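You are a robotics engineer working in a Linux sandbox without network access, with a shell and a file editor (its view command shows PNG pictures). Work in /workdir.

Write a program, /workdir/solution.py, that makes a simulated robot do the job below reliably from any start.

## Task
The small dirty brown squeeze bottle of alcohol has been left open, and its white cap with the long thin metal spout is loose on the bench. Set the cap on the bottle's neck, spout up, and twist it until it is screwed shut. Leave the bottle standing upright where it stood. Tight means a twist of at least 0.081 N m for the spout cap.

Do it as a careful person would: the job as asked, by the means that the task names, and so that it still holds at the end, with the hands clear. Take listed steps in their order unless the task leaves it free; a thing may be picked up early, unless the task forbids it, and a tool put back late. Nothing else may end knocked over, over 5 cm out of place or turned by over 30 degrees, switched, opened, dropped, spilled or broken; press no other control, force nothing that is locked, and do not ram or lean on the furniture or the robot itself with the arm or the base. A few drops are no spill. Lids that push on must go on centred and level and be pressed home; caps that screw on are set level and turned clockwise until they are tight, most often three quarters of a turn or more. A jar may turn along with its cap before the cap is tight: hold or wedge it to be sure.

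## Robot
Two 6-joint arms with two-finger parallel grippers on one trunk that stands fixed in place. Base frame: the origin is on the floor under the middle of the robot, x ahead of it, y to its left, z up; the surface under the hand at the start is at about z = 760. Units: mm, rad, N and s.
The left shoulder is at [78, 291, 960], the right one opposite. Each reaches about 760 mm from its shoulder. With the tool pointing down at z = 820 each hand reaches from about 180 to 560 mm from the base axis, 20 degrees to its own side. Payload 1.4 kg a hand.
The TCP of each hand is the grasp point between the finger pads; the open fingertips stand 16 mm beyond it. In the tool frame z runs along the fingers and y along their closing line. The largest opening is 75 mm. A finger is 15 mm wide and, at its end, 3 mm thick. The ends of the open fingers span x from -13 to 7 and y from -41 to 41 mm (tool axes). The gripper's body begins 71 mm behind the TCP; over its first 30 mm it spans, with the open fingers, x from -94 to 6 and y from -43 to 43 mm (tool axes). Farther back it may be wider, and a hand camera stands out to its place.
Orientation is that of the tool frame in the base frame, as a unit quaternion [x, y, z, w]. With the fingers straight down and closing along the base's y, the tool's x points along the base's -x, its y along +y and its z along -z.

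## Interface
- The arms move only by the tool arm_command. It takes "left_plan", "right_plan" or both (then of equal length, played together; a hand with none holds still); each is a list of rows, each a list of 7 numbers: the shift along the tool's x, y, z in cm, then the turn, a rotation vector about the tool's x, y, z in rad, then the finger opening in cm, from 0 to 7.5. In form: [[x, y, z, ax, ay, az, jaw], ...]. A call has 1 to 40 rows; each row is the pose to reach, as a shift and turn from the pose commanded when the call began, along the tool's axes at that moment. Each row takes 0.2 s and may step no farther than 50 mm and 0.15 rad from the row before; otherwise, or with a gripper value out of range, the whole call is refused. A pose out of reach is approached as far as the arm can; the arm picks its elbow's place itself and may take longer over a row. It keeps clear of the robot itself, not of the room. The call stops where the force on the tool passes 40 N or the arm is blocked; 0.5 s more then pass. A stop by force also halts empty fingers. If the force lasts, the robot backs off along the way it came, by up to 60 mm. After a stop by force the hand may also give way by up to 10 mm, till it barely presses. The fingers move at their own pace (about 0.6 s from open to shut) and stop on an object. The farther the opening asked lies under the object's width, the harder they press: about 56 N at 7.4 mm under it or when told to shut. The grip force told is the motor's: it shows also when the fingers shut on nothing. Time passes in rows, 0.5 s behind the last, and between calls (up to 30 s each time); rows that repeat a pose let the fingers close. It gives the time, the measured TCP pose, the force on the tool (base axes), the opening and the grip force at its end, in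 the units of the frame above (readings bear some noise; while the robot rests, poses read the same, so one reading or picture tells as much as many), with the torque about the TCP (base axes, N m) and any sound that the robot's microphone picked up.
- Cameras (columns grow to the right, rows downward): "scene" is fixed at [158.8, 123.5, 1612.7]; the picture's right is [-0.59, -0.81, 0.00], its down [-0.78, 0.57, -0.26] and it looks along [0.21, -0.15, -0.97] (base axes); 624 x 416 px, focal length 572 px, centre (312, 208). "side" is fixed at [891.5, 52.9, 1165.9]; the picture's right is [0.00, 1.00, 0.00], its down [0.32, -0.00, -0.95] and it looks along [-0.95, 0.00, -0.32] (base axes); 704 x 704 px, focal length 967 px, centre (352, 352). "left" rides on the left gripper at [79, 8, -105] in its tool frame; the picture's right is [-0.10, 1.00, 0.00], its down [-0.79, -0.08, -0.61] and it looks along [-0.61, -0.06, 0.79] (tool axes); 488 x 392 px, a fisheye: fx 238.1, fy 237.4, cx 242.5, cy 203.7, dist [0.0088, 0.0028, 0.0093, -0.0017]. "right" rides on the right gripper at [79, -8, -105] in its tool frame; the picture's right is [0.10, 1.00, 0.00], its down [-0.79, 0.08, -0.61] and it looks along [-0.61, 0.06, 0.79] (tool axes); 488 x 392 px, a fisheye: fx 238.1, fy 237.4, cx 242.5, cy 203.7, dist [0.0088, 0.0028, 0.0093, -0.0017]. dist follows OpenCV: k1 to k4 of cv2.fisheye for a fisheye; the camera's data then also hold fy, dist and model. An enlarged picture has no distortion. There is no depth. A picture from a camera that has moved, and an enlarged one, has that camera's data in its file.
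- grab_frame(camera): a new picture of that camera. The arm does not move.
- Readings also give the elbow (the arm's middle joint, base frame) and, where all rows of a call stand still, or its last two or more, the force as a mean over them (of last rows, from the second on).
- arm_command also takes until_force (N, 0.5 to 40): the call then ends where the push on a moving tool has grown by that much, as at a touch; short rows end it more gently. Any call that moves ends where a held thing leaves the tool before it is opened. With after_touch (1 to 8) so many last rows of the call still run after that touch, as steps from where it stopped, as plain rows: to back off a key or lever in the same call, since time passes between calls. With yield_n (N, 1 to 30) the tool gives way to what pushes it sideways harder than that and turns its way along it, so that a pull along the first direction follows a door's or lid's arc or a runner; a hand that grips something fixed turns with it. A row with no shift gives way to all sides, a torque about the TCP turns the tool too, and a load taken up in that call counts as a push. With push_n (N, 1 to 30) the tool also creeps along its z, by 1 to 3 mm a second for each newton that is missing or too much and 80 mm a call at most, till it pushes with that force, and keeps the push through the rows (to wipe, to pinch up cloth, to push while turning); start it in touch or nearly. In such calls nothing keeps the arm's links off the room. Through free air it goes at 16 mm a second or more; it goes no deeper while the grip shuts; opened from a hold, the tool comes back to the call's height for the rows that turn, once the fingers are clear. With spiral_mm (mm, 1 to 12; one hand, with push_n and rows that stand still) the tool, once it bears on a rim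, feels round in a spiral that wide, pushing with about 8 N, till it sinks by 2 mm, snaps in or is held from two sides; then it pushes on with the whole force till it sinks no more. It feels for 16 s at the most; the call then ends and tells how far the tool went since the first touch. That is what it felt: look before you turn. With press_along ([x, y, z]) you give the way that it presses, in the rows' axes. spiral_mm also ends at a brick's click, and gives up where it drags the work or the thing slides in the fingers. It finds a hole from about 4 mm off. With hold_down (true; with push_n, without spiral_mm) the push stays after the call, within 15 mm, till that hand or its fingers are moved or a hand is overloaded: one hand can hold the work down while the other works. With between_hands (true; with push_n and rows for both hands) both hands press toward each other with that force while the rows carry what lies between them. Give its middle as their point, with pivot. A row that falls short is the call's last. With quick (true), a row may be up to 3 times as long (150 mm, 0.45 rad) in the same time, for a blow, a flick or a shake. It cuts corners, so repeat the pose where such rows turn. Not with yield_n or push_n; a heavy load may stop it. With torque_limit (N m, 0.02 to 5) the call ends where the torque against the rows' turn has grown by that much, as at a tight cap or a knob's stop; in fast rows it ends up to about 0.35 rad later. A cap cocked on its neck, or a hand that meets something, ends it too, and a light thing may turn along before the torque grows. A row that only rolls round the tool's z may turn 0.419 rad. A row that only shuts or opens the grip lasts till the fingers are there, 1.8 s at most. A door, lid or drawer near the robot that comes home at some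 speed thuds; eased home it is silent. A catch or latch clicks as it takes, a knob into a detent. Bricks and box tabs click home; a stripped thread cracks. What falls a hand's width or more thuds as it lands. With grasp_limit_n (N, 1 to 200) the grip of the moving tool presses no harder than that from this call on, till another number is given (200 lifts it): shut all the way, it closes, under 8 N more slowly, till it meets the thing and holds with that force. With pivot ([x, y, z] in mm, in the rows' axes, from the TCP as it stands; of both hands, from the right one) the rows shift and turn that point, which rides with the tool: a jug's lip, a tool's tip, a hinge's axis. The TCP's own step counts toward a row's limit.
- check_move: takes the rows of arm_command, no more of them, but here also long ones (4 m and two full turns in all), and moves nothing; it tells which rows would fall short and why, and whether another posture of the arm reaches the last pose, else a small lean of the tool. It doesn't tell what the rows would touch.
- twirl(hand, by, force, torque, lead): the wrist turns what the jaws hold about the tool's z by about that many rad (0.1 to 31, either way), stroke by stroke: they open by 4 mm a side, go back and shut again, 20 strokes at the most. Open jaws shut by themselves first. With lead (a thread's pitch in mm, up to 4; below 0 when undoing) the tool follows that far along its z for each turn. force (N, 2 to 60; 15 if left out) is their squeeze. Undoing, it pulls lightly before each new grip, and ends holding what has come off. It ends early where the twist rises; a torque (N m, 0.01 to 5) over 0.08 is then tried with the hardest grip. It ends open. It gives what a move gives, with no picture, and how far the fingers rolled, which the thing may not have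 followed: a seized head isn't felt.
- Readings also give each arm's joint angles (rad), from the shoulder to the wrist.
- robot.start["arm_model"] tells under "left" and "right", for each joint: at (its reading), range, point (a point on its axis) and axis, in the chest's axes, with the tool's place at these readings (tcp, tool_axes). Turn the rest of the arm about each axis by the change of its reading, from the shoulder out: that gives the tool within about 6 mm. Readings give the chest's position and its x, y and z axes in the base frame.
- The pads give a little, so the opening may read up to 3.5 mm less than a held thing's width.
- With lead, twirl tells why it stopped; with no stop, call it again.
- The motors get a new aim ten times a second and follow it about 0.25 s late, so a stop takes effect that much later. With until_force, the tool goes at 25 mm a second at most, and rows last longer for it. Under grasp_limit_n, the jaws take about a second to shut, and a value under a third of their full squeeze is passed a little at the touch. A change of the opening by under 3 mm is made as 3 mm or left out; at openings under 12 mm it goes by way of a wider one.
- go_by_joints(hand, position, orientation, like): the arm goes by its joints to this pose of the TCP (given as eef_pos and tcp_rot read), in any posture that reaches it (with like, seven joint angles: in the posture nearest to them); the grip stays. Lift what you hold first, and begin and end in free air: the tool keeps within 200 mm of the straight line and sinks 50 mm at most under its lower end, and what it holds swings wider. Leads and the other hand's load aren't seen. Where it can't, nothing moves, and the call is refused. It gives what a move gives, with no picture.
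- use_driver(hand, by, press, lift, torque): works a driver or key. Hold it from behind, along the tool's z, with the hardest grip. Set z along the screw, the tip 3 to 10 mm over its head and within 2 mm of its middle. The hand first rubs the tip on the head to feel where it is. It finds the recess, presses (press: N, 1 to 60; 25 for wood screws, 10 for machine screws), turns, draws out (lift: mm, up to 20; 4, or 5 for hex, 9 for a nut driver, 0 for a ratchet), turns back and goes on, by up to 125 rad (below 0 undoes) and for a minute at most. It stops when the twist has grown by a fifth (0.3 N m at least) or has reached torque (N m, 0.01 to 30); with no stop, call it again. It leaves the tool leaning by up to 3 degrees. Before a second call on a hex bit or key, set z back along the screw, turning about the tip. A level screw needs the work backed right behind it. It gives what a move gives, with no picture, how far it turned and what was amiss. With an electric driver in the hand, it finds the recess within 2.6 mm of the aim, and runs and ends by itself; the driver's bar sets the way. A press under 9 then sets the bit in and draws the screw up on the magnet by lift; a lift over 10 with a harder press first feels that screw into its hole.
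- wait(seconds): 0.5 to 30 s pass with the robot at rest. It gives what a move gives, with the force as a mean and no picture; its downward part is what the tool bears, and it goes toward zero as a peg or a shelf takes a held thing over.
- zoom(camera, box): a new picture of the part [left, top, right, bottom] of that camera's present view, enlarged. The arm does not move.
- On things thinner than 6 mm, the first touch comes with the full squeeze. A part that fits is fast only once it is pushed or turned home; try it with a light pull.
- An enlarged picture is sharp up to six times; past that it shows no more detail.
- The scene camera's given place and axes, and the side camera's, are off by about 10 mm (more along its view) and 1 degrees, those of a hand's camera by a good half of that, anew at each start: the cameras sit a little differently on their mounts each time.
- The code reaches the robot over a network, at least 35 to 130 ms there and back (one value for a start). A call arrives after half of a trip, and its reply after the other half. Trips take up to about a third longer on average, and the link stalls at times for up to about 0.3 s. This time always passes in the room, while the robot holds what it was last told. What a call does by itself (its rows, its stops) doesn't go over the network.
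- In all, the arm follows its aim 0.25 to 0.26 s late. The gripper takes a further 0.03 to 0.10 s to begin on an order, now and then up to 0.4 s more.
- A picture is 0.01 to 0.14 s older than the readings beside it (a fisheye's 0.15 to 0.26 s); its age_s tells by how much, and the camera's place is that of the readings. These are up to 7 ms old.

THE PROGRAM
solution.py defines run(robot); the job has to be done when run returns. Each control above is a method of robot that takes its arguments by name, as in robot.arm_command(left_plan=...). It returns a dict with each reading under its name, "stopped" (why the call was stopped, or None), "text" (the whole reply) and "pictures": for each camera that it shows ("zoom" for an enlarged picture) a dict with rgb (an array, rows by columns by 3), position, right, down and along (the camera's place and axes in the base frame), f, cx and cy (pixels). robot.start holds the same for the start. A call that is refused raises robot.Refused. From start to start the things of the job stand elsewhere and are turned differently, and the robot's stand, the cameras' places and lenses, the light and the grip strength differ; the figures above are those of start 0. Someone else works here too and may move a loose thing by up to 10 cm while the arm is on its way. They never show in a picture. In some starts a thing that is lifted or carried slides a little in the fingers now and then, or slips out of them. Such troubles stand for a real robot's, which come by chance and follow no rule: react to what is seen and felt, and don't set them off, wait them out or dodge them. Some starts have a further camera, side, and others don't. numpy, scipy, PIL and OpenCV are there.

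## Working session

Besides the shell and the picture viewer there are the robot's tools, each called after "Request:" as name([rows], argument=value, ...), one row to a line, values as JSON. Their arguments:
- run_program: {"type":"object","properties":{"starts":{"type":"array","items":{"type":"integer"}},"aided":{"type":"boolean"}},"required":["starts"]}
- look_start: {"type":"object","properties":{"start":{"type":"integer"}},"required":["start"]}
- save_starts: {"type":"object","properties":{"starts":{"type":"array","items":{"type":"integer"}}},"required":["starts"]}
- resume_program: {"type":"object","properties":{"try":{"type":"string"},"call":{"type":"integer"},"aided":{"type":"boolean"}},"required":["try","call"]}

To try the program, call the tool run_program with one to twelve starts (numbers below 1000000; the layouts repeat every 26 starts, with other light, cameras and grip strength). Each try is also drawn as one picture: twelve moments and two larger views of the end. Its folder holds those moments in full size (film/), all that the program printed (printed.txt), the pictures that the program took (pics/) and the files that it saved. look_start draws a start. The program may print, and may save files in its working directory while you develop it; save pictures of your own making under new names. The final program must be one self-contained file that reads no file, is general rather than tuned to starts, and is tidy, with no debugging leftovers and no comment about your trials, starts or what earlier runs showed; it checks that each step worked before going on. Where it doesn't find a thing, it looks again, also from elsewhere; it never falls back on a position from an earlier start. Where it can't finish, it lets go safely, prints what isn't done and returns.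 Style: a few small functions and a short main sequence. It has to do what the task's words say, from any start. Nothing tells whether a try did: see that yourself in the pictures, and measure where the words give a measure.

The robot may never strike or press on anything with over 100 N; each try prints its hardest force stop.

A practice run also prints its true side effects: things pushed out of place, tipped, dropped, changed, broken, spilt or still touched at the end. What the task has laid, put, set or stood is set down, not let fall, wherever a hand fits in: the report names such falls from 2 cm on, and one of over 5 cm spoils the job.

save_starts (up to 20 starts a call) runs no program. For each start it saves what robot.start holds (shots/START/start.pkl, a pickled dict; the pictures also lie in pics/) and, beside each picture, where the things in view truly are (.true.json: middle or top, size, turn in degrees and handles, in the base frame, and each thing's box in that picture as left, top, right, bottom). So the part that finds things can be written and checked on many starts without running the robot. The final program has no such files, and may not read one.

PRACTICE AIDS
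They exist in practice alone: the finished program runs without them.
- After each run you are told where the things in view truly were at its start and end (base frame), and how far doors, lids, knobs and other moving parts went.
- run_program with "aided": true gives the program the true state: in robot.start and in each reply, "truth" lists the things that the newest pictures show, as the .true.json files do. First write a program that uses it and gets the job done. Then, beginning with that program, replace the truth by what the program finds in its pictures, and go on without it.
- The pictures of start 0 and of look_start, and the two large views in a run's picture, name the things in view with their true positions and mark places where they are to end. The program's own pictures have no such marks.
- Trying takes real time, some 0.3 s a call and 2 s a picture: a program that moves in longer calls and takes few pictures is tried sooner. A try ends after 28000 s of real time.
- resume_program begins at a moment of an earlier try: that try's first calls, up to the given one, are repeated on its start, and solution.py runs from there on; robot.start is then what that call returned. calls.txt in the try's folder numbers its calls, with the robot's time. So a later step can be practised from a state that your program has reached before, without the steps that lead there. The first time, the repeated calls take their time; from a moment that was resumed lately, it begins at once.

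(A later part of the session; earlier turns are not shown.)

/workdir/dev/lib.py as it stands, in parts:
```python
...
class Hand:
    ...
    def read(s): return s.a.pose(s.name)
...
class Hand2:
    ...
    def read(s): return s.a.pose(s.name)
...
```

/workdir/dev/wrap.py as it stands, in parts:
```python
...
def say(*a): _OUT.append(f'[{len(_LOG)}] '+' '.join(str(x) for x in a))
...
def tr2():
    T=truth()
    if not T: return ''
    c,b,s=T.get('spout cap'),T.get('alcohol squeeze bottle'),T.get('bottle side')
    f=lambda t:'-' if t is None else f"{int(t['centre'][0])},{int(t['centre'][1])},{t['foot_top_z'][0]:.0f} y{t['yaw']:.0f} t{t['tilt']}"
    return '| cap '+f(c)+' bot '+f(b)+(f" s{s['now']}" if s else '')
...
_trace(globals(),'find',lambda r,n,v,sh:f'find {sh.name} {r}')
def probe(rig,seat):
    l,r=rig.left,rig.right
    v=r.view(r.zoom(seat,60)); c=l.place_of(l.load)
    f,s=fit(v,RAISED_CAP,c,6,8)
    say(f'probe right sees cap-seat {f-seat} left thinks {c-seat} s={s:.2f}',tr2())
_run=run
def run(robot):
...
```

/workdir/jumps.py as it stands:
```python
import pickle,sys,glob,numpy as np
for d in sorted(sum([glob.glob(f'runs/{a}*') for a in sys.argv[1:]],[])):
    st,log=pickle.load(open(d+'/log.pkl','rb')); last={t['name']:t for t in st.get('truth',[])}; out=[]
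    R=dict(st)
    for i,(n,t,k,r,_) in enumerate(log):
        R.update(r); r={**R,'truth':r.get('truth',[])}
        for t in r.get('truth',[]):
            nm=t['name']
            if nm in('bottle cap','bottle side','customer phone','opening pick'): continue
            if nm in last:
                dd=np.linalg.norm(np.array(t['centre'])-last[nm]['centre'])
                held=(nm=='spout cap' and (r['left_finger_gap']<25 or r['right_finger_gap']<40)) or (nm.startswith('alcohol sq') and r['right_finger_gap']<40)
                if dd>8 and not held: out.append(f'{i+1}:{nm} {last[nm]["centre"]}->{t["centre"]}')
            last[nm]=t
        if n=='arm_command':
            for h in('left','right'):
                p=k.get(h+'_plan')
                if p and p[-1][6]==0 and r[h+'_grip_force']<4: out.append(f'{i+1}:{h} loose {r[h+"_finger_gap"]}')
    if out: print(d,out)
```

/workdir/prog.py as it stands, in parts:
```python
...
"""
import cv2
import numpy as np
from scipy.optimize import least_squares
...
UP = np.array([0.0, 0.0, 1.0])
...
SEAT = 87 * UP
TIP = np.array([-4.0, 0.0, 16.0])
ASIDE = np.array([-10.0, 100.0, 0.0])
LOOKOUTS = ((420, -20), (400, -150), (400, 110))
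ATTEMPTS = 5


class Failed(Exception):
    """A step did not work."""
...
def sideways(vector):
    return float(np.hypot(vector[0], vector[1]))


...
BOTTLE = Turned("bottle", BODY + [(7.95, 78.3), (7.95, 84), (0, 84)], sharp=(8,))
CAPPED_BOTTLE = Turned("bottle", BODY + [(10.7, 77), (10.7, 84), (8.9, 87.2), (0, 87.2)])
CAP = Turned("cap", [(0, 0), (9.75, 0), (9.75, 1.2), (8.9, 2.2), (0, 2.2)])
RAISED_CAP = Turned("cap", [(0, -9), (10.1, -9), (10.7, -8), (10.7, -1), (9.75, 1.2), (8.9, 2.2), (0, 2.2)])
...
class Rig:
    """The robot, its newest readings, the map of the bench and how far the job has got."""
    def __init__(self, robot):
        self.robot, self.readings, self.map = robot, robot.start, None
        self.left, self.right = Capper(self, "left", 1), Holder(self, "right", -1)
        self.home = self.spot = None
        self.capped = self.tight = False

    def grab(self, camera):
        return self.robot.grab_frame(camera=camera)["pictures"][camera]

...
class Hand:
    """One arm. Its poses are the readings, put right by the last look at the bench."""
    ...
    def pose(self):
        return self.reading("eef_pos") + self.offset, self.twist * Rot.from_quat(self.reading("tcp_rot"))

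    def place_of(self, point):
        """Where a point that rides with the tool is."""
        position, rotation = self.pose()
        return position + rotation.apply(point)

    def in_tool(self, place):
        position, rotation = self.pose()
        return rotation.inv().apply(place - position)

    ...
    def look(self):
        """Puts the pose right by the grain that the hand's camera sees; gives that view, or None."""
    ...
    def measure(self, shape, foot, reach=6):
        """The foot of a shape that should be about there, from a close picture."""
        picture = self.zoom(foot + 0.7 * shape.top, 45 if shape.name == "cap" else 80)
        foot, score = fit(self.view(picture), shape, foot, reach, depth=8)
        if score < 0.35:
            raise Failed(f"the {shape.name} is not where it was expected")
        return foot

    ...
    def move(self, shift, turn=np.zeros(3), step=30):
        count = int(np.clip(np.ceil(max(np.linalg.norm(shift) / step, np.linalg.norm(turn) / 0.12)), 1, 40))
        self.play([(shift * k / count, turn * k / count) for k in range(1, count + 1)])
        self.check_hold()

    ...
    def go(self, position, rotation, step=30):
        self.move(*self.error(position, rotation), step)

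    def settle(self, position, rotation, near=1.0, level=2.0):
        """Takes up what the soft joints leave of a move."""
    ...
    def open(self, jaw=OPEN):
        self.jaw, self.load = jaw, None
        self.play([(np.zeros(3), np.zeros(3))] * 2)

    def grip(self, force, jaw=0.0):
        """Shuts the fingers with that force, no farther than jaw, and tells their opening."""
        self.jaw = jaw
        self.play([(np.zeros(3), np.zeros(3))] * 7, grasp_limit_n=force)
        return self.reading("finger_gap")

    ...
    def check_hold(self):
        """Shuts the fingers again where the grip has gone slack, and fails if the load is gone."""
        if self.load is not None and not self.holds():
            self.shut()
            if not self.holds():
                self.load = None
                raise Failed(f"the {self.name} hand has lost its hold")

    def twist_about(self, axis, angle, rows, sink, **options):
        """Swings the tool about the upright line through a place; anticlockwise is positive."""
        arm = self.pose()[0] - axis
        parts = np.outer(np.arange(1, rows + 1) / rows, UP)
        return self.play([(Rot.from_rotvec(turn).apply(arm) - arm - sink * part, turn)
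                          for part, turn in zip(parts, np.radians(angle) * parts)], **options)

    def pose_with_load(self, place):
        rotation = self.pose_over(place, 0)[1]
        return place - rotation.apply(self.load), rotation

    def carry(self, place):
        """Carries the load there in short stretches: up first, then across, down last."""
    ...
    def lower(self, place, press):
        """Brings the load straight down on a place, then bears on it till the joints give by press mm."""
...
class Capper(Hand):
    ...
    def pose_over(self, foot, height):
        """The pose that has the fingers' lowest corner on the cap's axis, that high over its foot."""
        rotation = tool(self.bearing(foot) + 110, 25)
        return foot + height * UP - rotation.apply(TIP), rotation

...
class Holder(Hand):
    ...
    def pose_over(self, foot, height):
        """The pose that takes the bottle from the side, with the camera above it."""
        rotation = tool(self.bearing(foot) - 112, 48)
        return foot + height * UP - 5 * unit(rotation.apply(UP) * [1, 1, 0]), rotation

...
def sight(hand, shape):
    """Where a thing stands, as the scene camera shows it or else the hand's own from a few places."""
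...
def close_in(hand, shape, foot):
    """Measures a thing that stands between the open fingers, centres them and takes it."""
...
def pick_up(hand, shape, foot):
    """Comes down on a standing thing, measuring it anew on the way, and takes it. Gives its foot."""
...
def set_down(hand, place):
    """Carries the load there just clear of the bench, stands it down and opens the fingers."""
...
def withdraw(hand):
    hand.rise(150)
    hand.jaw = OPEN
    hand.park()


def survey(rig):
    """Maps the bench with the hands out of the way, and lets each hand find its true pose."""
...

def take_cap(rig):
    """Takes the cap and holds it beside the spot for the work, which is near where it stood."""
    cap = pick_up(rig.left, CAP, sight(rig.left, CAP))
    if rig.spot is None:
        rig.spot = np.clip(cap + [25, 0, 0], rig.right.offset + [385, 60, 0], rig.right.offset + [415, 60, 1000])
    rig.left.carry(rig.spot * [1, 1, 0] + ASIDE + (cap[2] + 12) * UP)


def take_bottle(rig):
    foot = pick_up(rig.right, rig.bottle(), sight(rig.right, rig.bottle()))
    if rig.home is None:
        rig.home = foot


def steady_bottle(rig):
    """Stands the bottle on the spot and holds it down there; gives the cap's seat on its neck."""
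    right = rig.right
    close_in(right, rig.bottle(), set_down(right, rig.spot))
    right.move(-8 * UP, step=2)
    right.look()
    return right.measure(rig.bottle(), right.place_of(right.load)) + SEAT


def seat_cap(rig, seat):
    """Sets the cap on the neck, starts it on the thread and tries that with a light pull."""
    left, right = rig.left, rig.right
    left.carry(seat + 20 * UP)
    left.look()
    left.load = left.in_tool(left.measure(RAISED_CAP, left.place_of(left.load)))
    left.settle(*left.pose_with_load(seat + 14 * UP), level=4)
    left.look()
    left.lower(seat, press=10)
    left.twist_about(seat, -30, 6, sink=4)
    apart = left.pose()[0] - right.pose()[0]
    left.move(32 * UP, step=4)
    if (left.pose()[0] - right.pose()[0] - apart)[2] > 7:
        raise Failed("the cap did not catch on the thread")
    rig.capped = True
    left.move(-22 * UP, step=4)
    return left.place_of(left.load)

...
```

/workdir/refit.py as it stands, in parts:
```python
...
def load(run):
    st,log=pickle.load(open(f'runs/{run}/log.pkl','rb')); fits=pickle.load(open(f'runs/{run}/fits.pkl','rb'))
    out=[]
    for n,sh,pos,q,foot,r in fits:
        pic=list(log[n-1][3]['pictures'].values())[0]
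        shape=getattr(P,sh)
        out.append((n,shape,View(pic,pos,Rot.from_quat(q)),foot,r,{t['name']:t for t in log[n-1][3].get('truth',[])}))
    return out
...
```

```bash
cd /workdir; python - <<'E'
s=open('prog.py').read()
def rep(a,b,n=1):
    global s
    assert s.count(a)==n,(a,s.count(a))
    s=s.replace(a,b)
rep('import cv2\n','from contextlib import suppress\n\nimport cv2\n')
rep('ASIDE = np.array([-10.0, 100.0, 0.0])\n','')
rep('self.home = self.spot = None','self.home = self.spot = self.aside = None')
rep('''    def grab(self, camera):''','''    def bottle(self):
        return CAPPED_BOTTLE if self.capped else BOTTLE

    def grab(self, camera):''')
a=s.index('def take_cap')
s=s[:a]+'''def take_cap(rig):
    """Takes the cap and holds it beside the spot for the work, which is near where it stood."""
    cap = pick_up(rig.left, CAP, sight(rig.left, CAP))
    if rig.spot is None:
        x, y, _ = rig.right.offset
        rig.spot = np.array([np.clip(cap[0] + 25, x + 385, x + 415), y + 60, cap[2]])
        rig.aside = rig.spot + [-10, 100, 0]
    rig.left.carry(rig.aside + 12 * UP)


def take_bottle(rig):
    foot = pick_up(rig.right, rig.bottle(), sight(rig.right, rig.bottle()))
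    if rig.home is None:
        rig.home = foot


def steady_bottle(rig):
    """Stands the bottle on the spot and holds it down there; gives the cap's seat on its neck."""
    right = rig.right
    close_in(right, rig.bottle(), set_down(right, rig.spot))
    right.move(-8 * UP, step=2)
    right.look()
    return right.measure(rig.bottle(), right.place_of(right.load)) + SEAT


def seat_cap(rig, seat):
    """Sets the cap on the neck, starts it on the thread and tries that with a light pull."""
    left, right = rig.left, rig.right
    left.carry(seat + 20 * UP)
    left.look()
    left.load = left.in_tool(left.measure(RAISED_CAP, left.place_of(left.load)))
    left.settle(*left.pose_with_load(seat + 14 * UP), level=4)
    left.look()
    left.lower(seat, press=10)
    left.twist_about(seat, -30, 6, sink=4)
    apart = left.pose()[0] - right.pose()[0]
    left.move(32 * UP, step=4)
    if (left.pose()[0] - right.pose()[0] - apart)[2] > 7:
        raise Failed("the cap did not catch on the thread")
    rig.capped, left.load = True, None
    left.move(-22 * UP, step=4)


def return_to_cap(hand, seat):
    """Brings the empty fingers down round the spout of a cap that is on already."""
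    hand.go(*hand.pose_over(seat, 63))
    hand.look()
    hand.settle(*hand.pose_over(seat, 14))


def screw_cap(rig, foot):
    """Twists the cap by its rim, stroke by stroke, till it holds against three strokes in a row."""
    hand, stops, height = rig.left, 0, -4
    for stroke in range(STROKES + 1):
        hand.open(32)
        hand.go(*hand.pose_over(foot, height))
        rig.tight = stops == 3
        if rig.tight or stroke == STROKES:
            break
        rig.right.check_hold()
        foot = hand.measure(RAISED_CAP, foot)
        hand.settle(*hand.pose_over(foot, height), near=1.5, level=1.5)
        gap = hand.grip(28)
        if 17 < gap < 21.5:
            stops = stops + 1 if hand.twist_about(foot, -30, 14, sink=3, torque_limit=0.10) else 0
        else:
            height += -2 if gap < 12 else 2
    if not rig.tight:
        raise Failed("the cap did not come tight")
    hand.open(40)
    withdraw(hand)


def put_back(rig):
    set_down(rig.right, rig.home)
    withdraw(rig.right)
    if sideways(sight(rig.right, CAPPED_BOTTLE) - rig.home) > 20:
        raise Failed("the bottle is not where it stood")


def let_go(rig):
    """Stands down what the hands hold, the bottle where it stood, and takes them clear."""
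    for hand, place in ((rig.left, rig.aside), (rig.right, rig.home)):
        with suppress(Failed, rig.robot.Refused):
            if hand.load is not None:
                set_down(hand, place)
        with suppress(Failed, rig.robot.Refused):
            hand.open(max(hand.jaw, hand.spread))
            withdraw(hand)


def work(rig):
    """Does what is left of the job."""
    survey(rig)
    if not rig.capped:
        take_cap(rig)
    take_bottle(rig)
    if not rig.tight:
        seat = steady_bottle(rig)
        if rig.capped:
            return_to_cap(rig.left, seat)
        else:
            seat_cap(rig, seat)
        screw_cap(rig, seat)
    put_back(rig)


def run(robot):
    rig = Rig(robot)
    for _ in range(ATTEMPTS):
        try:
            work(rig)
            print("Done: the cap is screwed tight and the bottle stands where it stood.")
            return
        except (Failed, robot.Refused) as trouble:
            print(f"Trouble: {trouble}.")
            let_go(rig)
    if rig.tight:
        print("Not done: the cap is tight, but the bottle is not seen standing where it stood.")
    else:
        print("Not done: the cap is", "on but not tight." if rig.capped else "not on the bottle.")
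'''
rep('ATTEMPTS = 5\n','ATTEMPTS, STROKES = 5, 20\n')
open('prog.py','w').write(s)

w=open('dev/wrap.py').read()
a=w.index('def probe'); b=w.index('_run=run')
w=w[:a]+'''_F=Failed.__init__
def _fi(s,*a):
    _F(s,*a); say('FAILED',*a,tr2())
Failed.__init__=_fi
for _n in ('survey','take_cap','take_bottle','steady_bottle','seat_cap','screw_cap','put_back','let_go'):
    def _w(f,n):
        def g(*a,**k):
            say('=====',n,tr2()); return f(*a,**k)
        return g
    globals()[_n]=_w(globals()[_n],_n)
_mv=Hand.move
def _move(h,shift,*a,**k):
    r=h.rig; ap=r.left.pose()[0]-r.right.pose()[0]
    _mv(h,shift,*a,**k)
    if np.allclose(shift,32*UP): say('pull',(r.left.pose()[0]-r.right.pose()[0]-ap)[2].round(1),tr2())
Hand.move=_move
'''+w[b:]
open('dev/wrap.py','w').write(w)
E
cat prog.py dev/wrap.py > solution.py; python -c "import solution"; 
cat > ev.py <<'E'
import pickle,sys,glob,re,numpy as np
for d in sorted(sum([glob.glob(f'runs/{a}*') for a in sys.argv[1:]],[])):
    try: tr=open(d+'/trace.txt').read().split('\n')
    except Exception as e: print(d,'nolog'); continue
    pull=[l.split()[2] for l in tr if ' pull ' in l]
    tw=''.join('T' if 'twist True' in l else '.' for l in tr if ' twist ' in l)
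    def rel(l):
        m=re.findall(r' y(-?\d+)',l); return int(m[0])-int(m[1]) if len(m)>1 else None
    a=[l for l in tr if '===== screw_cap' in l]; b=[l for l in tr if '===== put_back' in l]
    tot=None
    if a and b and rel(a[0]) is not None and rel(b[-1]) is not None: tot=(rel(a[0])-rel(b[-1]))%360
    s=[float(x) for l in tr for x in re.findall(r' s(-?\d\.\d)$',l)]
    sc=[float(x) for l in tr if re.search(r'fit (CAP|RAISED_CAP|BOTTLE) ',l) and not re.search(r'760\. *\]',l) for x in re.findall(r's=(\d\.\d+)',l)]
    print(d[5:],'pull',*pull,tw,'rim turn',tot,'panel',max(s,default=None),'minscore',min(sc,default=None),tr[-2][:90])
    for l in tr:
        if ('   !' in l and 'torque grew' not in l) or 'FAILED' in l or 'Error' in l: print('     ',l[:220])
E
python - <<'E'
s=open('/workdir/jumps.py').read()
s=s.replace("    st,log=pickle.load(open(d+'/log.pkl','rb')); last=","    if not glob.glob(d+'/log.pkl'): continue\n    st,log=pickle.load(open(d+'/log.pkl','rb')); last=")
s=s.replace("if p and p[-1][6]==0 and r[h+'_grip_force']<4:","if p and (p[-1][6]==0 or (h=='right' and p[-1][6]==3.2)) and r[h+'_grip_force']<4:")
open('/workdir/jumps.py','w').write(s)
E
```

```text
(no output)
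```

Request:
run_program(starts=[17,19,20,21,23,24,25,26,27,28,29,30], aided=true)

```text
start 17: the program ran to its end; ended at 275 s after 191 calls; force stops 0; side effects: none; picture: runs/023_start17/film.png
truly, at the start (base frame, mm): alcohol squeeze bottle middle [412.0, -9.0, 802.0], turned 125.0 degrees; spout cap middle [360.0, 10.0, 782.0], turned 90.0 degrees; bottle side middle [404.0, 3.0, 797.0], slid to -0.0 (shut 0.0, open 5.0); star screwdriver middle [547.0, 74.0, 822.0], turned 90.0 degrees; flat screwdriver middle [547.0, 98.0, 822.0], turned 90.0 degrees; three-wing screwdriver middle [547.0, 122.0, 822.0], turned 90.0 degrees; screwdriver rack middle [545.0, 85.0, 794.0], turned 90.0 degrees; customer phone middle [582.0, -108.0, 764.0], turned 88.0 degrees; customer phone middle [585.0, -195.0, 764.0], turned 92.0 degrees; bottle cap middle [610.0, 215.0, 872.0], turned 30.0 degrees; replacement battery middle [585.0, -20.0, 762.0], turned 93.0 degrees; bit case lid middle [582.0, -315.0, 780.0], turned to -0.0 degrees (shut 0.0, open 110.0); bit case middle [580.0, -315.0, 769.0], turned 90.0 degrees; alcohol refill bottle middle [610.0, 215.0, 817.0], turned 30.0 degrees; jar lid middle [675.0, -290.0, 832.0], turned 100.0 degrees; solder reel middle [560.0, -420.0, 774.0], turned 110.0 degrees
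truly, at the end (base frame, mm): alcohol squeeze bottle middle [412.0, -10.0, 802.0], turned 120.0 degrees; soldering iron middle [555.0, 383.0, 798.0], turned 90.0 degrees; iron rest middle [555.0, 410.0, 781.0], turned 90.0 degrees; spout cap middle [412.0, -10.0, 867.0], turned 178.0 degrees; solder reel middle [560.0, -420.0, 774.0], turned 110.0 degrees; bit case lid middle [582.0, -315.0, 780.0], turned to -0.0 degrees (shut 0.0, open 110.0); bottle cap middle [610.0, 215.0, 872.0], turned 30.0 degrees; bottle cap middle [640.0, 295.0, 892.0], turned 30.0 degrees; bit case middle [580.0, -315.0, 769.0], turned 90.0 degrees; three-wing screwdriver middle [547.0, 122.0, 822.0], turned 90.0 degrees; flat screwdriver middle [547.0, 98.0, 822.0], turned 90.0 degrees; bottle side middle [405.0, 2.0, 797.0], slid to -0.0 (shut 0.0, open 5.0); alcohol refill bottle middle [610.0, 215.0, 817.0], turned 30.0 degrees; distilled water bottle middle [640.0, 295.0, 827.0], turned 30.0 degrees; customer phone middle [585.0, -195.0, 764.0], turned 92.0 degrees; star screwdriver middle [547.0, 74.0, 822.0], turned 90.0 degrees
truly, parts that move: bottle side slides from 0 (shut) to 5 (open) mm: -0 at the start, -0 to -0 on the way, -0 at the end; bit case lid turns from 0 (shut) to 110 (open) degrees: -0 at the start, -0 to -0 on the way, -0 at the end
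Done: the cap is screwed tight and the bottle stands where it stood.

start 19: the program ran to its end; ended at 441 s after 326 calls; force stops 0; side effects: none; picture: runs/023_start19/film.png
truly, at the start (base frame, mm): alcohol squeeze bottle middle [426.0, -66.0, 802.0], turned 80.0 degrees; spout cap middle [360.0, 10.0, 782.0], turned 90.0 degrees; bottle side middle [429.0, -52.0, 797.0], slid to -0.0 (shut 0.0, open 5.0); star screwdriver middle [547.0, 74.0, 822.0], turned 90.0 degrees; flat screwdriver middle [547.0, 98.0, 822.0], turned 90.0 degrees; three-wing screwdriver middle [547.0, 122.0, 822.0], turned 90.0 degrees; screwdriver rack middle [545.0, 85.0, 794.0], turned 90.0 degrees; customer phone middle [582.0, -108.0, 764.0], turned 88.0 degrees; customer phone middle [585.0, -195.0, 764.0], turned 92.0 degrees; replacement battery middle [585.0, -20.0, 762.0], turned 93.0 degrees; bottle cap middle [610.0, 215.0, 872.0], turned 30.0 degrees; bit case lid middle [582.0, -315.0, 780.0], turned to -0.0 degrees (shut 0.0, open 110.0); bit case middle [580.0, -315.0, 769.0], turned 90.0 degrees; alcohol refill bottle middle [610.0, 215.0, 817.0], turned 30.0 degrees; parts tray middle [640.0, 105.0, 767.0], turned 90.0 degrees
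truly, at the end (base frame, mm): alcohol squeeze bottle middle [426.0, -66.0, 802.0], turned 86.0 degrees; spout cap middle [426.0, -66.0, 867.0], turned 179.0 degrees; soldering iron middle [555.0, 383.0, 798.0], turned 90.0 degrees; iron rest middle [555.0, 410.0, 781.0], turned 90.0 degrees; solder reel middle [560.0, -420.0, 774.0], turned 110.0 degrees; bit case lid middle [582.0, -315.0, 780.0], turned to -0.0 degrees (shut 0.0, open 110.0); bottle side middle [427.0, -52.0, 797.0], slid to -0.0 (shut 0.0, open 5.0); bit case middle [580.0, -315.0, 769.0], turned 90.0 degrees; bottle cap middle [610.0, 215.0, 872.0], turned 30.0 degrees; bottle cap middle [640.0, 295.0, 892.0], turned 30.0 degrees; three-wing screwdriver middle [547.0, 122.0, 822.0], turned 90.0 degrees; flat screwdriver middle [547.0, 98.0, 822.0], turned 90.0 degrees; alcohol refill bottle middle [610.0, 215.0, 817.0], turned 30.0 degrees; distilled water bottle middle [640.0, 295.0, 827.0], turned 30.0 degrees; customer phone middle [585.0, -195.0, 764.0], turned 92.0 degrees; star screwdriver middle [547.0, 74.0, 822.0], turned 90.0 degrees
truly, parts that move: bottle side slides from 0 (shut) to 5 (open) mm: -0 at the start, -0 to -0 on the way, -0 at the end; bit case lid turns from 0 (shut) to 110 (open) degrees: -0 at the start, -0 to -0 on the way, -0 at the end
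Trouble: the cap did not catch on the thread.
Done: the cap is screwed tight and the bottle stands where it stood.

start 20: the program ran to its end; ended at 272 s after 199 calls; force stops 0; side effects: none; picture: runs/023_start20/film.png
truly, at the start (base frame, mm): alcohol squeeze bottle middle [436.0, -95.0, 802.0], turned 97.0 degrees; bottle side middle [434.0, -81.0, 797.0], slid to -0.0 (shut 0.0, open 5.0); spout cap middle [410.0, 60.0, 782.0], turned 90.0 degrees; star screwdriver middle [597.0, 124.0, 822.0], turned 90.0 degrees; flat screwdriver middle [597.0, 148.0, 822.0], turned 90.0 degrees; three-wing screwdriver middle [597.0, 172.0, 822.0], turned 90.0 degrees; screwdriver rack middle [595.0, 135.0, 794.0], turned 90.0 degrees; customer phone middle [635.0, -145.0, 764.0], turned 92.0 degrees; bit case lid middle [632.0, -265.0, 780.0], turned to -0.0 degrees (shut 0.0, open 110.0); customer phone middle [632.0, -58.0, 764.0], turned 88.0 degrees; bit case middle [630.0, -265.0, 769.0], turned 90.0 degrees; solder reel middle [610.0, -370.0, 774.0], turned 110.0 degrees; replacement battery middle [635.0, 30.0, 762.0], turned 93.0 degrees; bottle cap middle [660.0, 265.0, 872.0], turned 30.0 degrees
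truly, at the end (base frame, mm): alcohol squeeze bottle middle [437.0, -100.0, 802.0], turned 93.0 degrees; spout cap middle [437.0, -100.0, 867.0], turned 169.0 degrees; bottle side middle [437.0, -85.0, 797.0], slid to -0.0 (shut 0.0, open 5.0); three-wing screwdriver middle [597.0, 172.0, 822.0], turned 90.0 degrees; solder reel middle [610.0, -370.0, 774.0], turned 110.0 degrees; flat screwdriver middle [597.0, 148.0, 822.0], turned 90.0 degrees; star screwdriver middle [597.0, 124.0, 822.0], turned 90.0 degrees; bottle cap middle [660.0, 265.0, 872.0], turned 30.0 degrees; bit case lid middle [632.0, -265.0, 780.0], turned to -0.0 degrees (shut 0.0, open 110.0); screwdriver rack middle [595.0, 135.0, 794.0], turned 90.0 degrees; bit case middle [630.0, -265.0, 769.0], turned 90.0 degrees
truly, parts that move: bottle side slides from 0 (shut) to 5 (open) mm: -0 at the start, -0 to -0 on the way, -0 at the end; bit case lid turns from 0 (shut) to 110 (open) degrees: -0 at the start, -0 to -0 on the way, -0 at the end
Done: the cap is screwed tight and the bottle stands where it stood.

start 21: the program ran to its end; ended at 442 s after 327 calls; force stops 0; side effects: none; picture: runs/023_start21/film.png
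truly, at the start (base frame, mm): alcohol squeeze bottle middle [378.0, -40.0, 802.0], turned -20.0 degrees; bottle side middle [392.0, -45.0, 797.0], slid to -0.0 (shut 0.0, open 5.0); spout cap middle [360.0, 60.0, 782.0], turned 90.0 degrees; star screwdriver middle [547.0, 124.0, 822.0], turned 90.0 degrees; flat screwdriver middle [547.0, 148.0, 822.0], turned 90.0 degrees; three-wing screwdriver middle [547.0, 172.0, 822.0], turned 90.0 degrees; customer phone middle [585.0, -145.0, 764.0], turned 92.0 degrees; bit case lid middle [582.0, -265.0, 780.0], turned to -0.0 degrees (shut 0.0, open 110.0); screwdriver rack middle [545.0, 135.0, 794.0], turned 90.0 degrees; customer phone middle [582.0, -58.0, 764.0], turned 88.0 degrees; bit case middle [580.0, -265.0, 769.0], turned 90.0 degrees; solder reel middle [560.0, -370.0, 774.0], turned 110.0 degrees; replacement battery middle [585.0, 30.0, 762.0], turned 93.0 degrees; jar lid middle [675.0, -240.0, 832.0], turned 100.0 degrees; bottle cap middle [610.0, 265.0, 872.0], turned 30.0 degrees; waste solvent jar middle [675.0, -240.0, 797.0], turned 100.0 degrees
truly, at the end (base frame, mm): alcohol squeeze bottle middle [376.0, -43.0, 802.0], turned -3.0 degrees; spout cap middle [376.0, -43.0, 867.0], turned -176.0 degrees; solder reel middle [560.0, -370.0, 774.0], turned 110.0 degrees; bottle side middle [391.0, -44.0, 797.0], slid to -0.0 (shut 0.0, open 5.0); three-wing screwdriver middle [547.0, 172.0, 822.0], turned 90.0 degrees; bit case lid middle [582.0, -265.0, 780.0], turned to -0.0 degrees (shut 0.0, open 110.0); bit case middle [580.0, -265.0, 769.0], turned 90.0 degrees; flat screwdriver middle [547.0, 148.0, 822.0], turned 90.0 degrees; soldering iron middle [555.0, 433.0, 798.0], turned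 90.0 degrees; bottle cap middle [610.0, 265.0, 872.0], turned 30.0 degrees; star screwdriver middle [547.0, 124.0, 822.0], turned 90.0 degrees; iron rest middle [555.0, 460.0, 781.0], turned 90.0 degrees; bottle cap middle [640.0, 345.0, 892.0], turned 30.0 degrees; screwdriver rack middle [545.0, 135.0, 794.0], turned 90.0 degrees; alcohol refill bottle middle [610.0, 265.0, 817.0], turned 30.0 degrees; customer phone middle [585.0, -145.0, 764.0], turned 92.0 degrees
truly, parts that move: bottle side slides from 0 (shut) to 5 (open) mm: -0 at the start, -0 to 2 on the way, -0 at the end; bit case lid turns from 0 (shut) to 110 (open) degrees: -0 at the start, -0 to -0 on the way, -0 at the end
Trouble: the cap did not catch on the thread.
Done: the cap is screwed tight and the bottle stands where it stood.

start 23: the program ran to its end; ended at 285 s after 202 calls; force stops 0; side effects: none; picture: runs/023_start23/film.png
truly, at the start (base frame, mm): alcohol squeeze bottle middle [448.0, -132.0, 802.0], turned -44.0 degrees; bottle side middle [458.0, -142.0, 797.0], slid to -0.0 (shut 0.0, open 5.0); spout cap middle [410.0, 10.0, 782.0], turned 90.0 degrees; star screwdriver middle [597.0, 74.0, 822.0], turned 90.0 degrees; flat screwdriver middle [597.0, 98.0, 822.0], turned 90.0 degrees; three-wing screwdriver middle [597.0, 122.0, 822.0], turned 90.0 degrees; screwdriver rack middle [595.0, 85.0, 794.0], turned 90.0 degrees; customer phone middle [635.0, -195.0, 764.0], turned 92.0 degrees; customer phone middle [632.0, -108.0, 764.0], turned 88.0 degrees; bit case lid middle [632.0, -315.0, 780.0], turned to -0.0 degrees (shut 0.0, open 110.0); bit case middle [630.0, -315.0, 769.0], turned 90.0 degrees; replacement battery middle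 [635.0, -20.0, 762.0], turned 93.0 degrees
truly, at the end (base frame, mm): alcohol squeeze bottle middle [445.0, -130.0, 802.0], turned -34.0 degrees; spout cap middle [445.0, -130.0, 867.0], turned 174.0 degrees; bottle side middle [457.0, -138.0, 797.0], slid to -0.0 (shut 0.0, open 5.0); solder reel middle [610.0, -420.0, 774.0], turned 110.0 degrees; three-wing screwdriver middle [597.0, 122.0, 822.0], turned 90.0 degrees; bit case lid middle [632.0, -315.0, 780.0], turned to -0.0 degrees (shut 0.0, open 110.0); bottle cap middle [660.0, 215.0, 872.0], turned 30.0 degrees; bit case middle [630.0, -315.0, 769.0], turned 90.0 degrees; flat screwdriver middle [597.0, 98.0, 822.0], turned 90.0 degrees; bottle cap middle [690.0, 295.0, 892.0], turned 30.0 degrees
truly, parts that move: bottle side slides from 0 (shut) to 5 (open) mm: -0 at the start, -0 to 1 on the way, -0 at the end; bit case lid turns from 0 (shut) to 110 (open) degrees: -0 at the start, -0 to -0 on the way, -0 at the end
Done: the cap is screwed tight and the bottle stands where it stood.

start 24: the program ran to its end; ended at 284 s after 195 calls; force stops 0; side effects: none; picture: runs/023_start24/film.png
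truly, at the start (base frame, mm): alcohol squeeze bottle middle [404.0, -156.0, 802.0], turned 98.0 degrees; spout cap middle [360.0, -40.0, 782.0], turned 90.0 degrees; bottle side middle [402.0, -142.0, 797.0], slid to -0.0 (shut 0.0, open 5.0); star screwdriver middle [547.0, 24.0, 822.0], turned 90.0 degrees; flat screwdriver middle [547.0, 48.0, 822.0], turned 90.0 degrees; three-wing screwdriver middle [547.0, 72.0, 822.0], turned 90.0 degrees; screwdriver rack middle [545.0, 35.0, 794.0], turned 90.0 degrees; customer phone middle [585.0, -245.0, 764.0], turned 92.0 degrees; bit case lid middle [581.0, -365.0, 780.0], turned to -0.0 degrees (shut 0.0, open 110.0); customer phone middle [582.0, -158.0, 764.0], turned 88.0 degrees; bottle cap middle [610.0, 165.0, 872.0], turned 30.0 degrees; bit case middle [580.0, -365.0, 769.0], turned 90.0 degrees; replacement battery middle [585.0, -70.0, 762.0], turned 93.0 degrees; alcohol refill bottle middle [610.0, 165.0, 817.0], turned 30.0 degrees; solder reel middle [560.0, -470.0, 774.0], turned 110.0 degrees; jar lid middle [675.0, -340.0, 832.0], turned 100.0 degrees
truly, at the end (base frame, mm): alcohol squeeze bottle middle [406.0, -152.0, 802.0], turned 103.0 degrees; spout cap middle [406.0, -152.0, 867.0], turned 178.0 degrees; bottle side middle [403.0, -138.0, 797.0], slid to -0.0 (shut 0.0, open 5.0); iron rest middle [555.0, 360.0, 781.0], turned 90.0 degrees; bit case lid middle [581.0, -365.0, 780.0], turned to -0.0 degrees (shut 0.0, open 110.0); solder reel middle [560.0, -470.0, 774.0], turned 110.0 degrees; bottle cap middle [640.0, 245.0, 892.0], turned 30.0 degrees; bit case middle [580.0, -365.0, 769.0], turned 90.0 degrees; bottle cap middle [610.0, 165.0, 872.0], turned 30.0 degrees; three-wing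 screwdriver middle [547.0, 72.0, 822.0], turned 90.0 degrees; customer phone middle [585.0, -245.0, 764.0], turned 92.0 degrees; alcohol refill bottle middle [610.0, 165.0, 817.0], turned 30.0 degrees; distilled water bottle middle [640.0, 245.0, 827.0], turned 30.0 degrees; flat screwdriver middle [547.0, 48.0, 822.0], turned 90.0 degrees; soldering dial middle [647.0, 451.0, 844.0], turned to 0.0 degrees (shut 0.0, open 180.0); star screwdriver middle [547.0, 24.0, 822.0], turned 90.0 degrees
truly, parts that move: bottle side slides from 0 (shut) to 5 (open) mm: -0 at the start, -0 to -0 on the way, -0 at the end; bit case lid turns from 0 (shut) to 110 (open) degrees: -0 at the start, -0 to -0 on the way, -0 at the end; soldering dial turns from 0 (shut) to 180 (open) degrees: 0 at the start, 0 to 0 on the way, 0 at the end
Done: the cap is screwed tight and the bottle stands where it stood.

start 25: the program ran to its end; ended at 280 s after 186 calls; force stops 0; side effects: none; picture: runs/023_start25/film.png
truly, at the start (base frame, mm): alcohol squeeze bottle middle [389.0, -109.0, 802.0], turned 168.0 degrees; bottle side middle [375.0, -106.0, 797.0], slid to -0.0 (shut 0.0, open 5.0); spout cap middle [360.0, -40.0, 782.0], turned 90.0 degrees; flat screwdriver middle [547.0, 48.0, 822.0], turned 90.0 degrees; star screwdriver middle [547.0, 24.0, 822.0], turned 90.0 degrees; three-wing screwdriver middle [547.0, 72.0, 822.0], turned 90.0 degrees; screwdriver rack middle [545.0, 35.0, 794.0], turned 90.0 degrees; customer phone middle [585.0, -245.0, 764.0], turned 92.0 degrees; customer phone middle [582.0, -158.0, 764.0], turned 88.0 degrees; bit case lid middle [581.0, -365.0, 780.0], turned to -0.0 degrees (shut 0.0, open 110.0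); bit case middle [580.0, -365.0, 769.0], turned 90.0 degrees; bottle cap middle [610.0, 165.0, 872.0], turned 30.0 degrees; replacement battery middle [585.0, -70.0, 762.0], turned 93.0 degrees; solder reel middle [560.0, -470.0, 774.0], turned 110.0 degrees; alcohol refill bottle middle [610.0, 165.0, 817.0], turned 30.0 degrees; jar lid middle [675.0, -340.0, 832.0], turned 100.0 degrees
truly, at the end (base frame, mm): alcohol squeeze bottle middle [392.0, -108.0, 802.0], turned 161.0 degrees; spout cap middle [392.0, -108.0, 867.0], turned 169.0 degrees; bottle side middle [379.0, -103.0, 797.0], slid to -0.0 (shut 0.0, open 5.0); bit case lid middle [581.0, -365.0, 780.0], turned to -0.0 degrees (shut 0.0, open 110.0); bit case middle [580.0, -365.0, 769.0], turned 90.0 degrees; solder reel middle [560.0, -470.0, 774.0], turned 110.0 degrees; bottle cap middle [640.0, 245.0, 892.0], turned 30.0 degrees; bottle cap middle [610.0, 165.0, 872.0], turned 30.0 degrees; customer phone middle [585.0, -245.0, 764.0], turned 92.0 degrees; three-wing screwdriver middle [547.0, 72.0, 822.0], turned 90.0 degrees; distilled water bottle middle [640.0, 245.0, 827.0], turned 30.0 degrees; alcohol refill bottle middle [610.0, 165.0, 817.0], turned 30.0 degrees; flat screwdriver middle [547.0, 48.0, 822.0], turned 90.0 degrees; soldering dial middle [647.0, 451.0, 844.0], turned to 0.0 degrees (shut 0.0, open 180.0); customer phone middle [582.0, -158.0, 764.0], turned 88.0 degrees; star screwdriver middle [547.0, 24.0, 822.0], turned 90.0 degrees
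truly, parts that move: bottle side slides from 0 (shut) to 5 (open) mm: -0 at the start, -0 to 2.2 on the way, -0 at the end; bit case lid turns from 0 (shut) to 110 (open) degrees: -0 at the start, -0 to -0 on the way, -0 at the end; soldering dial turns from 0 (shut) to 180 (open) degrees: 0 at the start, 0 to 0 on the way, 0 at the end
Done: the cap is screwed tight and the bottle stands where it stood.

start 26: the program ran to its end; ended at 767 s after 625 calls; force stops 0; side effects: none; picture: runs/023_start26/film.png
truly, at the start (base frame, mm): alcohol squeeze bottle middle [403.0, 17.0, 802.0], turned 84.0 degrees; spout cap middle [360.0, 60.0, 782.0], turned 90.0 degrees; bottle side middle [405.0, 31.0, 797.0], slid to -0.0 (shut 0.0, open 5.0); three-wing screwdriver middle [547.0, 172.0, 822.0], turned 90.0 degrees; flat screwdriver middle [547.0, 148.0, 822.0], turned 90.0 degrees; star screwdriver middle [547.0, 124.0, 822.0], turned 90.0 degrees; screwdriver rack middle [545.0, 135.0, 794.0], turned 90.0 degrees; bottle cap middle [610.0, 265.0, 872.0], turned 30.0 degrees; alcohol refill bottle middle [610.0, 265.0, 817.0], turned 30.0 degrees; bottle cap middle [640.0, 345.0, 892.0], turned 30.0 degrees; customer phone middle [582.0, -58.0, 764.0], turned 88.0 degrees; replacement battery middle [585.0, 30.0, 762.0], turned 93.0 degrees; customer phone middle [585.0, -145.0, 764.0], turned 92.0 degrees; parts tray middle [640.0, 155.0, 767.0], turned 90.0 degrees; distilled water bottle middle [640.0, 345.0, 827.0], turned 30.0 degrees; soldering iron middle [555.0, 433.0, 798.0], turned 90.0 degrees
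truly, at the end (base frame, mm): alcohol squeeze bottle middle [405.0, 17.0, 802.0], turned 83.0 degrees; spout cap middle [375.0, 156.0, 782.0], turned 114.0 degrees; three-wing screwdriver middle [547.0, 172.0, 822.0], turned 90.0 degrees; soldering iron middle [555.0, 433.0, 798.0], turned 90.0 degrees; flat screwdriver middle [547.0, 148.0, 822.0], turned 90.0 degrees; solder reel middle [560.0, -370.0, 774.0], turned 110.0 degrees; bottle cap middle [610.0, 265.0, 872.0], turned 30.0 degrees; bottle side middle [407.0, 31.0, 797.0], slid to -0.0 (shut 0.0, open 5.0); star screwdriver middle [547.0, 124.0, 822.0], turned 90.0 degrees; iron rest middle [555.0, 460.0, 781.0], turned 90.0 degrees; screwdriver rack middle [545.0, 135.0, 794.0], turned 90.0 degrees; bottle cap middle [640.0, 345.0, 892.0], turned 30.0 degrees; bit case lid middle [581.0, -265.0, 780.0], turned to -0.0 degrees (shut 0.0, open 110.0); alcohol refill bottle middle [610.0, 265.0, 817.0], turned 30.0 degrees; bit case middle [580.0, -265.0, 769.0], turned 90.0 degrees; distilled water bottle middle [640.0, 345.0, 827.0], turned 30.0 degrees
truly, parts that move: bottle side slides from 0 (shut) to 5 (open) mm: -0 at the start, -0 to -0 on the way, -0 at the end; bit case lid turns from 0 (shut) to 110 (open) degrees: -0 at the start, -0 to -0 on the way, -0 at the end
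Trouble: the cap did not catch on the thread.
Trouble: the cap did not catch on the thread.
Trouble: the cap did not catch on the thread.
Trouble: the cap did not catch on the thread.
Trouble: the cap did not catch on the thread.
Not done: the cap is not on the bottle.

start 27: the program ran to its end; ended at 141 s after 96 calls; force stops 0; side effects: none; picture: runs/023_start27/film.png
truly, at the start (base frame, mm): alcohol squeeze bottle middle [415.0, -72.0, 802.0], turned 49.0 degrees; spout cap middle [360.0, -40.0, 782.0], turned 90.0 degrees; bottle side middle [425.0, -61.0, 797.0], slid to -0.0 (shut 0.0, open 5.0); three-wing screwdriver middle [547.0, 72.0, 822.0], turned 90.0 degrees; flat screwdriver middle [547.0, 48.0, 822.0], turned 90.0 degrees; star screwdriver middle [547.0, 24.0, 822.0], turned 90.0 degrees; screwdriver rack middle [545.0, 35.0, 794.0], turned 90.0 degrees; bottle cap middle [610.0, 165.0, 872.0], turned 30.0 degrees; customer phone middle [582.0, -158.0, 764.0], turned 88.0 degrees; customer phone middle [585.0, -245.0, 764.0], turned 92.0 degrees; replacement battery middle [585.0, -70.0, 762.0], turned 93.0 degrees; alcohol refill bottle middle [610.0, 165.0, 817.0], turned 30.0 degrees; bit case lid middle [582.0, -365.0, 780.0], turned to -0.0 degrees (shut 0.0, open 110.0); bit case middle [580.0, -365.0, 769.0], turned 90.0 degrees; bottle cap middle [640.0, 245.0, 892.0], turned 30.0 degrees; parts tray middle [640.0, 55.0, 767.0], turned 90.0 degrees
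truly, at the end (base frame, mm): alcohol squeeze bottle middle [415.0, -72.0, 802.0], turned 49.0 degrees; soldering iron middle [555.0, 333.0, 798.0], turned 90.0 degrees; iron rest middle [555.0, 360.0, 781.0], turned 90.0 degrees; bottle side middle [425.0, -61.0, 797.0], slid to -0.0 (shut 0.0, open 5.0); spout cap middle [360.0, -40.0, 782.0], turned 90.0 degrees; bit case lid middle [582.0, -365.0, 780.0], turned to -0.0 degrees (shut 0.0, open 110.0); bit case middle [580.0, -365.0, 769.0], turned 90.0 degrees; solder reel middle [560.0, -470.0, 774.0], turned 110.0 degrees; customer phone middle [585.0, -245.0, 764.0], turned 92.0 degrees; bottle cap middle [640.0, 245.0, 892.0], turned 30.0 degrees; bottle cap middle [610.0, 165.0, 872.0], turned 30.0 degrees; three-wing screwdriver middle [547.0, 72.0, 822.0], turned 90.0 degrees; customer phone middle [582.0, -158.0, 764.0], turned 88.0 degrees; distilled water bottle middle [640.0, 245.0, 827.0], turned 30.0 degrees; alcohol refill bottle middle [610.0, 165.0, 817.0], turned 30.0 degrees; jar lid middle [675.0, -340.0, 832.0], turned 100.0 degrees
truly, parts that move: bottle side slides from 0 (shut) to 5 (open) mm: -0 at the start, -0 to -0 on the way, -0 at the end; bit case lid turns from 0 (shut) to 110 (open) degrees: -0 at the start, -0 to -0 on the way, -0 at the end; soldering dial turns from 0 (shut) to 180 (open) degrees: 0 at the start, 0 to 0 on the way, 0 at the end
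Trouble: the left camera does not know the bench.
Trouble: the left camera does not know the bench.
Trouble: the left camera does not know the bench.
Trouble: the left camera does not know the bench.
Trouble: the left camera does not know the bench.
Not done: the cap is not on the bottle.

start 28: the program ran to its end; ended at 276 s after 193 calls; force stops 0; side effects: none; picture: runs/023_start28/film.png
truly, at the start (base frame, mm): alcohol squeeze bottle middle [451.0, -61.0, 802.0], turned 147.0 degrees; spout cap middle [360.0, -40.0, 782.0], turned 90.0 degrees; bottle side middle [439.0, -53.0, 797.0], slid to -0.0 (shut 0.0, open 5.0); three-wing screwdriver middle [547.0, 72.0, 822.0], turned 90.0 degrees; flat screwdriver middle [547.0, 48.0, 822.0], turned 90.0 degrees; star screwdriver middle [547.0, 24.0, 822.0], turned 90.0 degrees; screwdriver rack middle [545.0, 35.0, 794.0], turned 90.0 degrees; customer phone middle [585.0, -245.0, 764.0], turned 92.0 degrees; customer phone middle [582.0, -158.0, 764.0], turned 88.0 degrees; bit case lid middle [581.0, -365.0, 780.0], turned to -0.0 degrees (shut 0.0, open 110.0); bit case middle [580.0, -365.0, 769.0], turned 90.0 degrees; bottle cap middle [610.0, 165.0, 872.0], turned 30.0 degrees; replacement battery middle [585.0, -70.0, 762.0], turned 93.0 degrees; alcohol refill bottle middle [610.0, 165.0, 817.0], turned 30.0 degrees; jar lid middle [675.0, -340.0, 832.0], turned 100.0 degrees; solder reel middle [560.0, -470.0, 774.0], turned 110.0 degrees
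truly, at the end (base frame, mm): alcohol squeeze bottle middle [453.0, -65.0, 802.0], turned 162.0 degrees; soldering iron middle [555.0, 333.0, 798.0], turned 90.0 degrees; spout cap middle [453.0, -65.0, 867.0], turned -176.0 degrees; iron rest middle [555.0, 360.0, 781.0], turned 90.0 degrees; bottle side middle [439.0, -61.0, 797.0], slid to -0.0 (shut 0.0, open 5.0); bit case lid middle [581.0, -365.0, 780.0], turned to -0.0 degrees (shut 0.0, open 110.0); bit case middle [580.0, -365.0, 769.0], turned 90.0 degrees; solder reel middle [560.0, -470.0, 774.0], turned 110.0 degrees; bottle cap middle [610.0, 165.0, 872.0], turned 30.0 degrees; bottle cap middle [640.0, 245.0, 892.0], turned 30.0 degrees; three-wing screwdriver middle [547.0, 72.0, 822.0], turned 90.0 degrees; customer phone middle [585.0, -245.0, 764.0], turned 92.0 degrees; flat screwdriver middle [547.0, 48.0, 822.0], turned 90.0 degrees; alcohol refill bottle middle [610.0, 165.0, 817.0], turned 30.0 degrees; distilled water bottle middle [640.0, 245.0, 827.0], turned 30.0 degrees; customer phone middle [582.0, -158.0, 764.0], turned 88.0 degrees
truly, parts that move: bottle side slides from 0 (shut) to 5 (open) mm: -0 at the start, -0 to 1.3 on the way, -0 at the end; bit case lid turns from 0 (shut) to 110 (open) degrees: -0 at the start, -0 to -0 on the way, -0 at the end
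Done: the cap is screwed tight and the bottle stands where it stood.

start 29: the program ran to its end; ended at 710 s after 618 calls; force stops 0; side effects: none; picture: runs/023_start29/film.png
truly, at the start (base frame, mm): alcohol squeeze bottle middle [464.0, -64.0, 802.0], turned -161.0 degrees; spout cap middle [410.0, -40.0, 782.0], turned 90.0 degrees; bottle side middle [450.0, -69.0, 797.0], slid to -0.0 (shut 0.0, open 5.0); three-wing screwdriver middle [597.0, 72.0, 822.0], turned 90.0 degrees; flat screwdriver middle [597.0, 48.0, 822.0], turned 90.0 degrees; star screwdriver middle [597.0, 24.0, 822.0], turned 90.0 degrees; screwdriver rack middle [595.0, 35.0, 794.0], turned 90.0 degrees; bottle cap middle [660.0, 165.0, 872.0], turned 30.0 degrees; alcohol refill bottle middle [660.0, 165.0, 817.0], turned 30.0 degrees; customer phone middle [632.0, -158.0, 764.0], turned 88.0 degrees
truly, at the end (base frame, mm): alcohol squeeze bottle middle [401.0, 69.0, 802.0], turned -148.0 degrees; spout cap middle [390.0, 162.0, 782.0], turned 114.0 degrees; bottle side middle [389.0, 62.0, 797.0], slid to -0.0 (shut 0.0, open 5.0); soldering iron middle [605.0, 333.0, 798.0], turned 90.0 degrees; customer phone middle [635.0, -245.0, 764.0], turned 92.0 degrees; bit case lid middle [631.0, -365.0, 780.0], turned to -0.0 degrees (shut 0.0, open 110.0); iron rest middle [605.0, 360.0, 781.0], turned 90.0 degrees; bit case middle [630.0, -365.0, 769.0], turned 90.0 degrees; customer phone middle [632.0, -158.0, 764.0], turned 88.0 degrees; solder reel middle [610.0, -470.0, 774.0], turned 110.0 degrees; star screwdriver middle [597.0, 24.0, 822.0], turned 90.0 degrees
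truly, parts that move: bottle side slides from 0 (shut) to 5 (open) mm: -0 at the start, -0 to 2.4 on the way, -0 at the end; bit case lid turns from 0 (shut) to 110 (open) degrees: -0 at the start, -0 to -0 on the way, -0 at the end
Trouble: the bottle is not where it was expected.
Trouble: the cap did not catch on the thread.
Trouble: the cap did not catch on the thread.
Trouble: the cap did not catch on the thread.
Trouble: the bottle is not where it was expected.
Not done: the cap is not on the bottle.

start 30: the program ran to its end; ended at 299 s after 220 calls; force stops 0; side effects: none; picture: runs/023_start30/film.png
truly, at the start (base frame, mm): alcohol squeeze bottle middle [519.0, -34.0, 802.0], turned 1.0 degrees; spout cap middle [410.0, 10.0, 782.0], turned 90.0 degrees; bottle side middle [533.0, -34.0, 797.0], slid to -0.0 (shut 0.0, open 5.0); star screwdriver middle [597.0, 74.0, 822.0], turned 90.0 degrees; flat screwdriver middle [597.0, 98.0, 822.0], turned 90.0 degrees; three-wing screwdriver middle [597.0, 122.0, 822.0], turned 90.0 degrees; screwdriver rack middle [595.0, 85.0, 794.0], turned 90.0 degrees
truly, at the end (base frame, mm): alcohol squeeze bottle middle [518.0, -35.0, 802.0], turned -3.0 degrees; solder reel middle [610.0, -420.0, 774.0], turned 110.0 degrees; three-wing screwdriver middle [597.0, 122.0, 822.0], turned 90.0 degrees; spout cap middle [518.0, -35.0, 867.0], turned 169.0 degrees; bit case lid middle [631.0, -315.0, 780.0], turned to -0.0 degrees (shut 0.0, open 110.0); bit case middle [630.0, -315.0, 769.0], turned 90.0 degrees; bottle cap middle [660.0, 215.0, 872.0], turned 30.0 degrees; flat screwdriver middle [597.0, 98.0, 822.0], turned 90.0 degrees; bottle cap middle [690.0, 295.0,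 892.0], turned 30.0 degrees; star screwdriver middle [597.0, 74.0, 822.0], turned 90.0 degrees; bottle side middle [532.0, -36.0, 797.0], slid to -0.0 (shut 0.0, open 5.0)
truly, parts that move: bottle side slides from 0 (shut) to 5 (open) mm: -0 at the start, -0 to 2.3 on the way, -0 at the end; bit case lid turns from 0 (shut) to 110 (open) degrees: -0 at the start, -0 to -0 on the way, -0 at the end
Done: the cap is screwed tight and the bottle stands where it stood.
```

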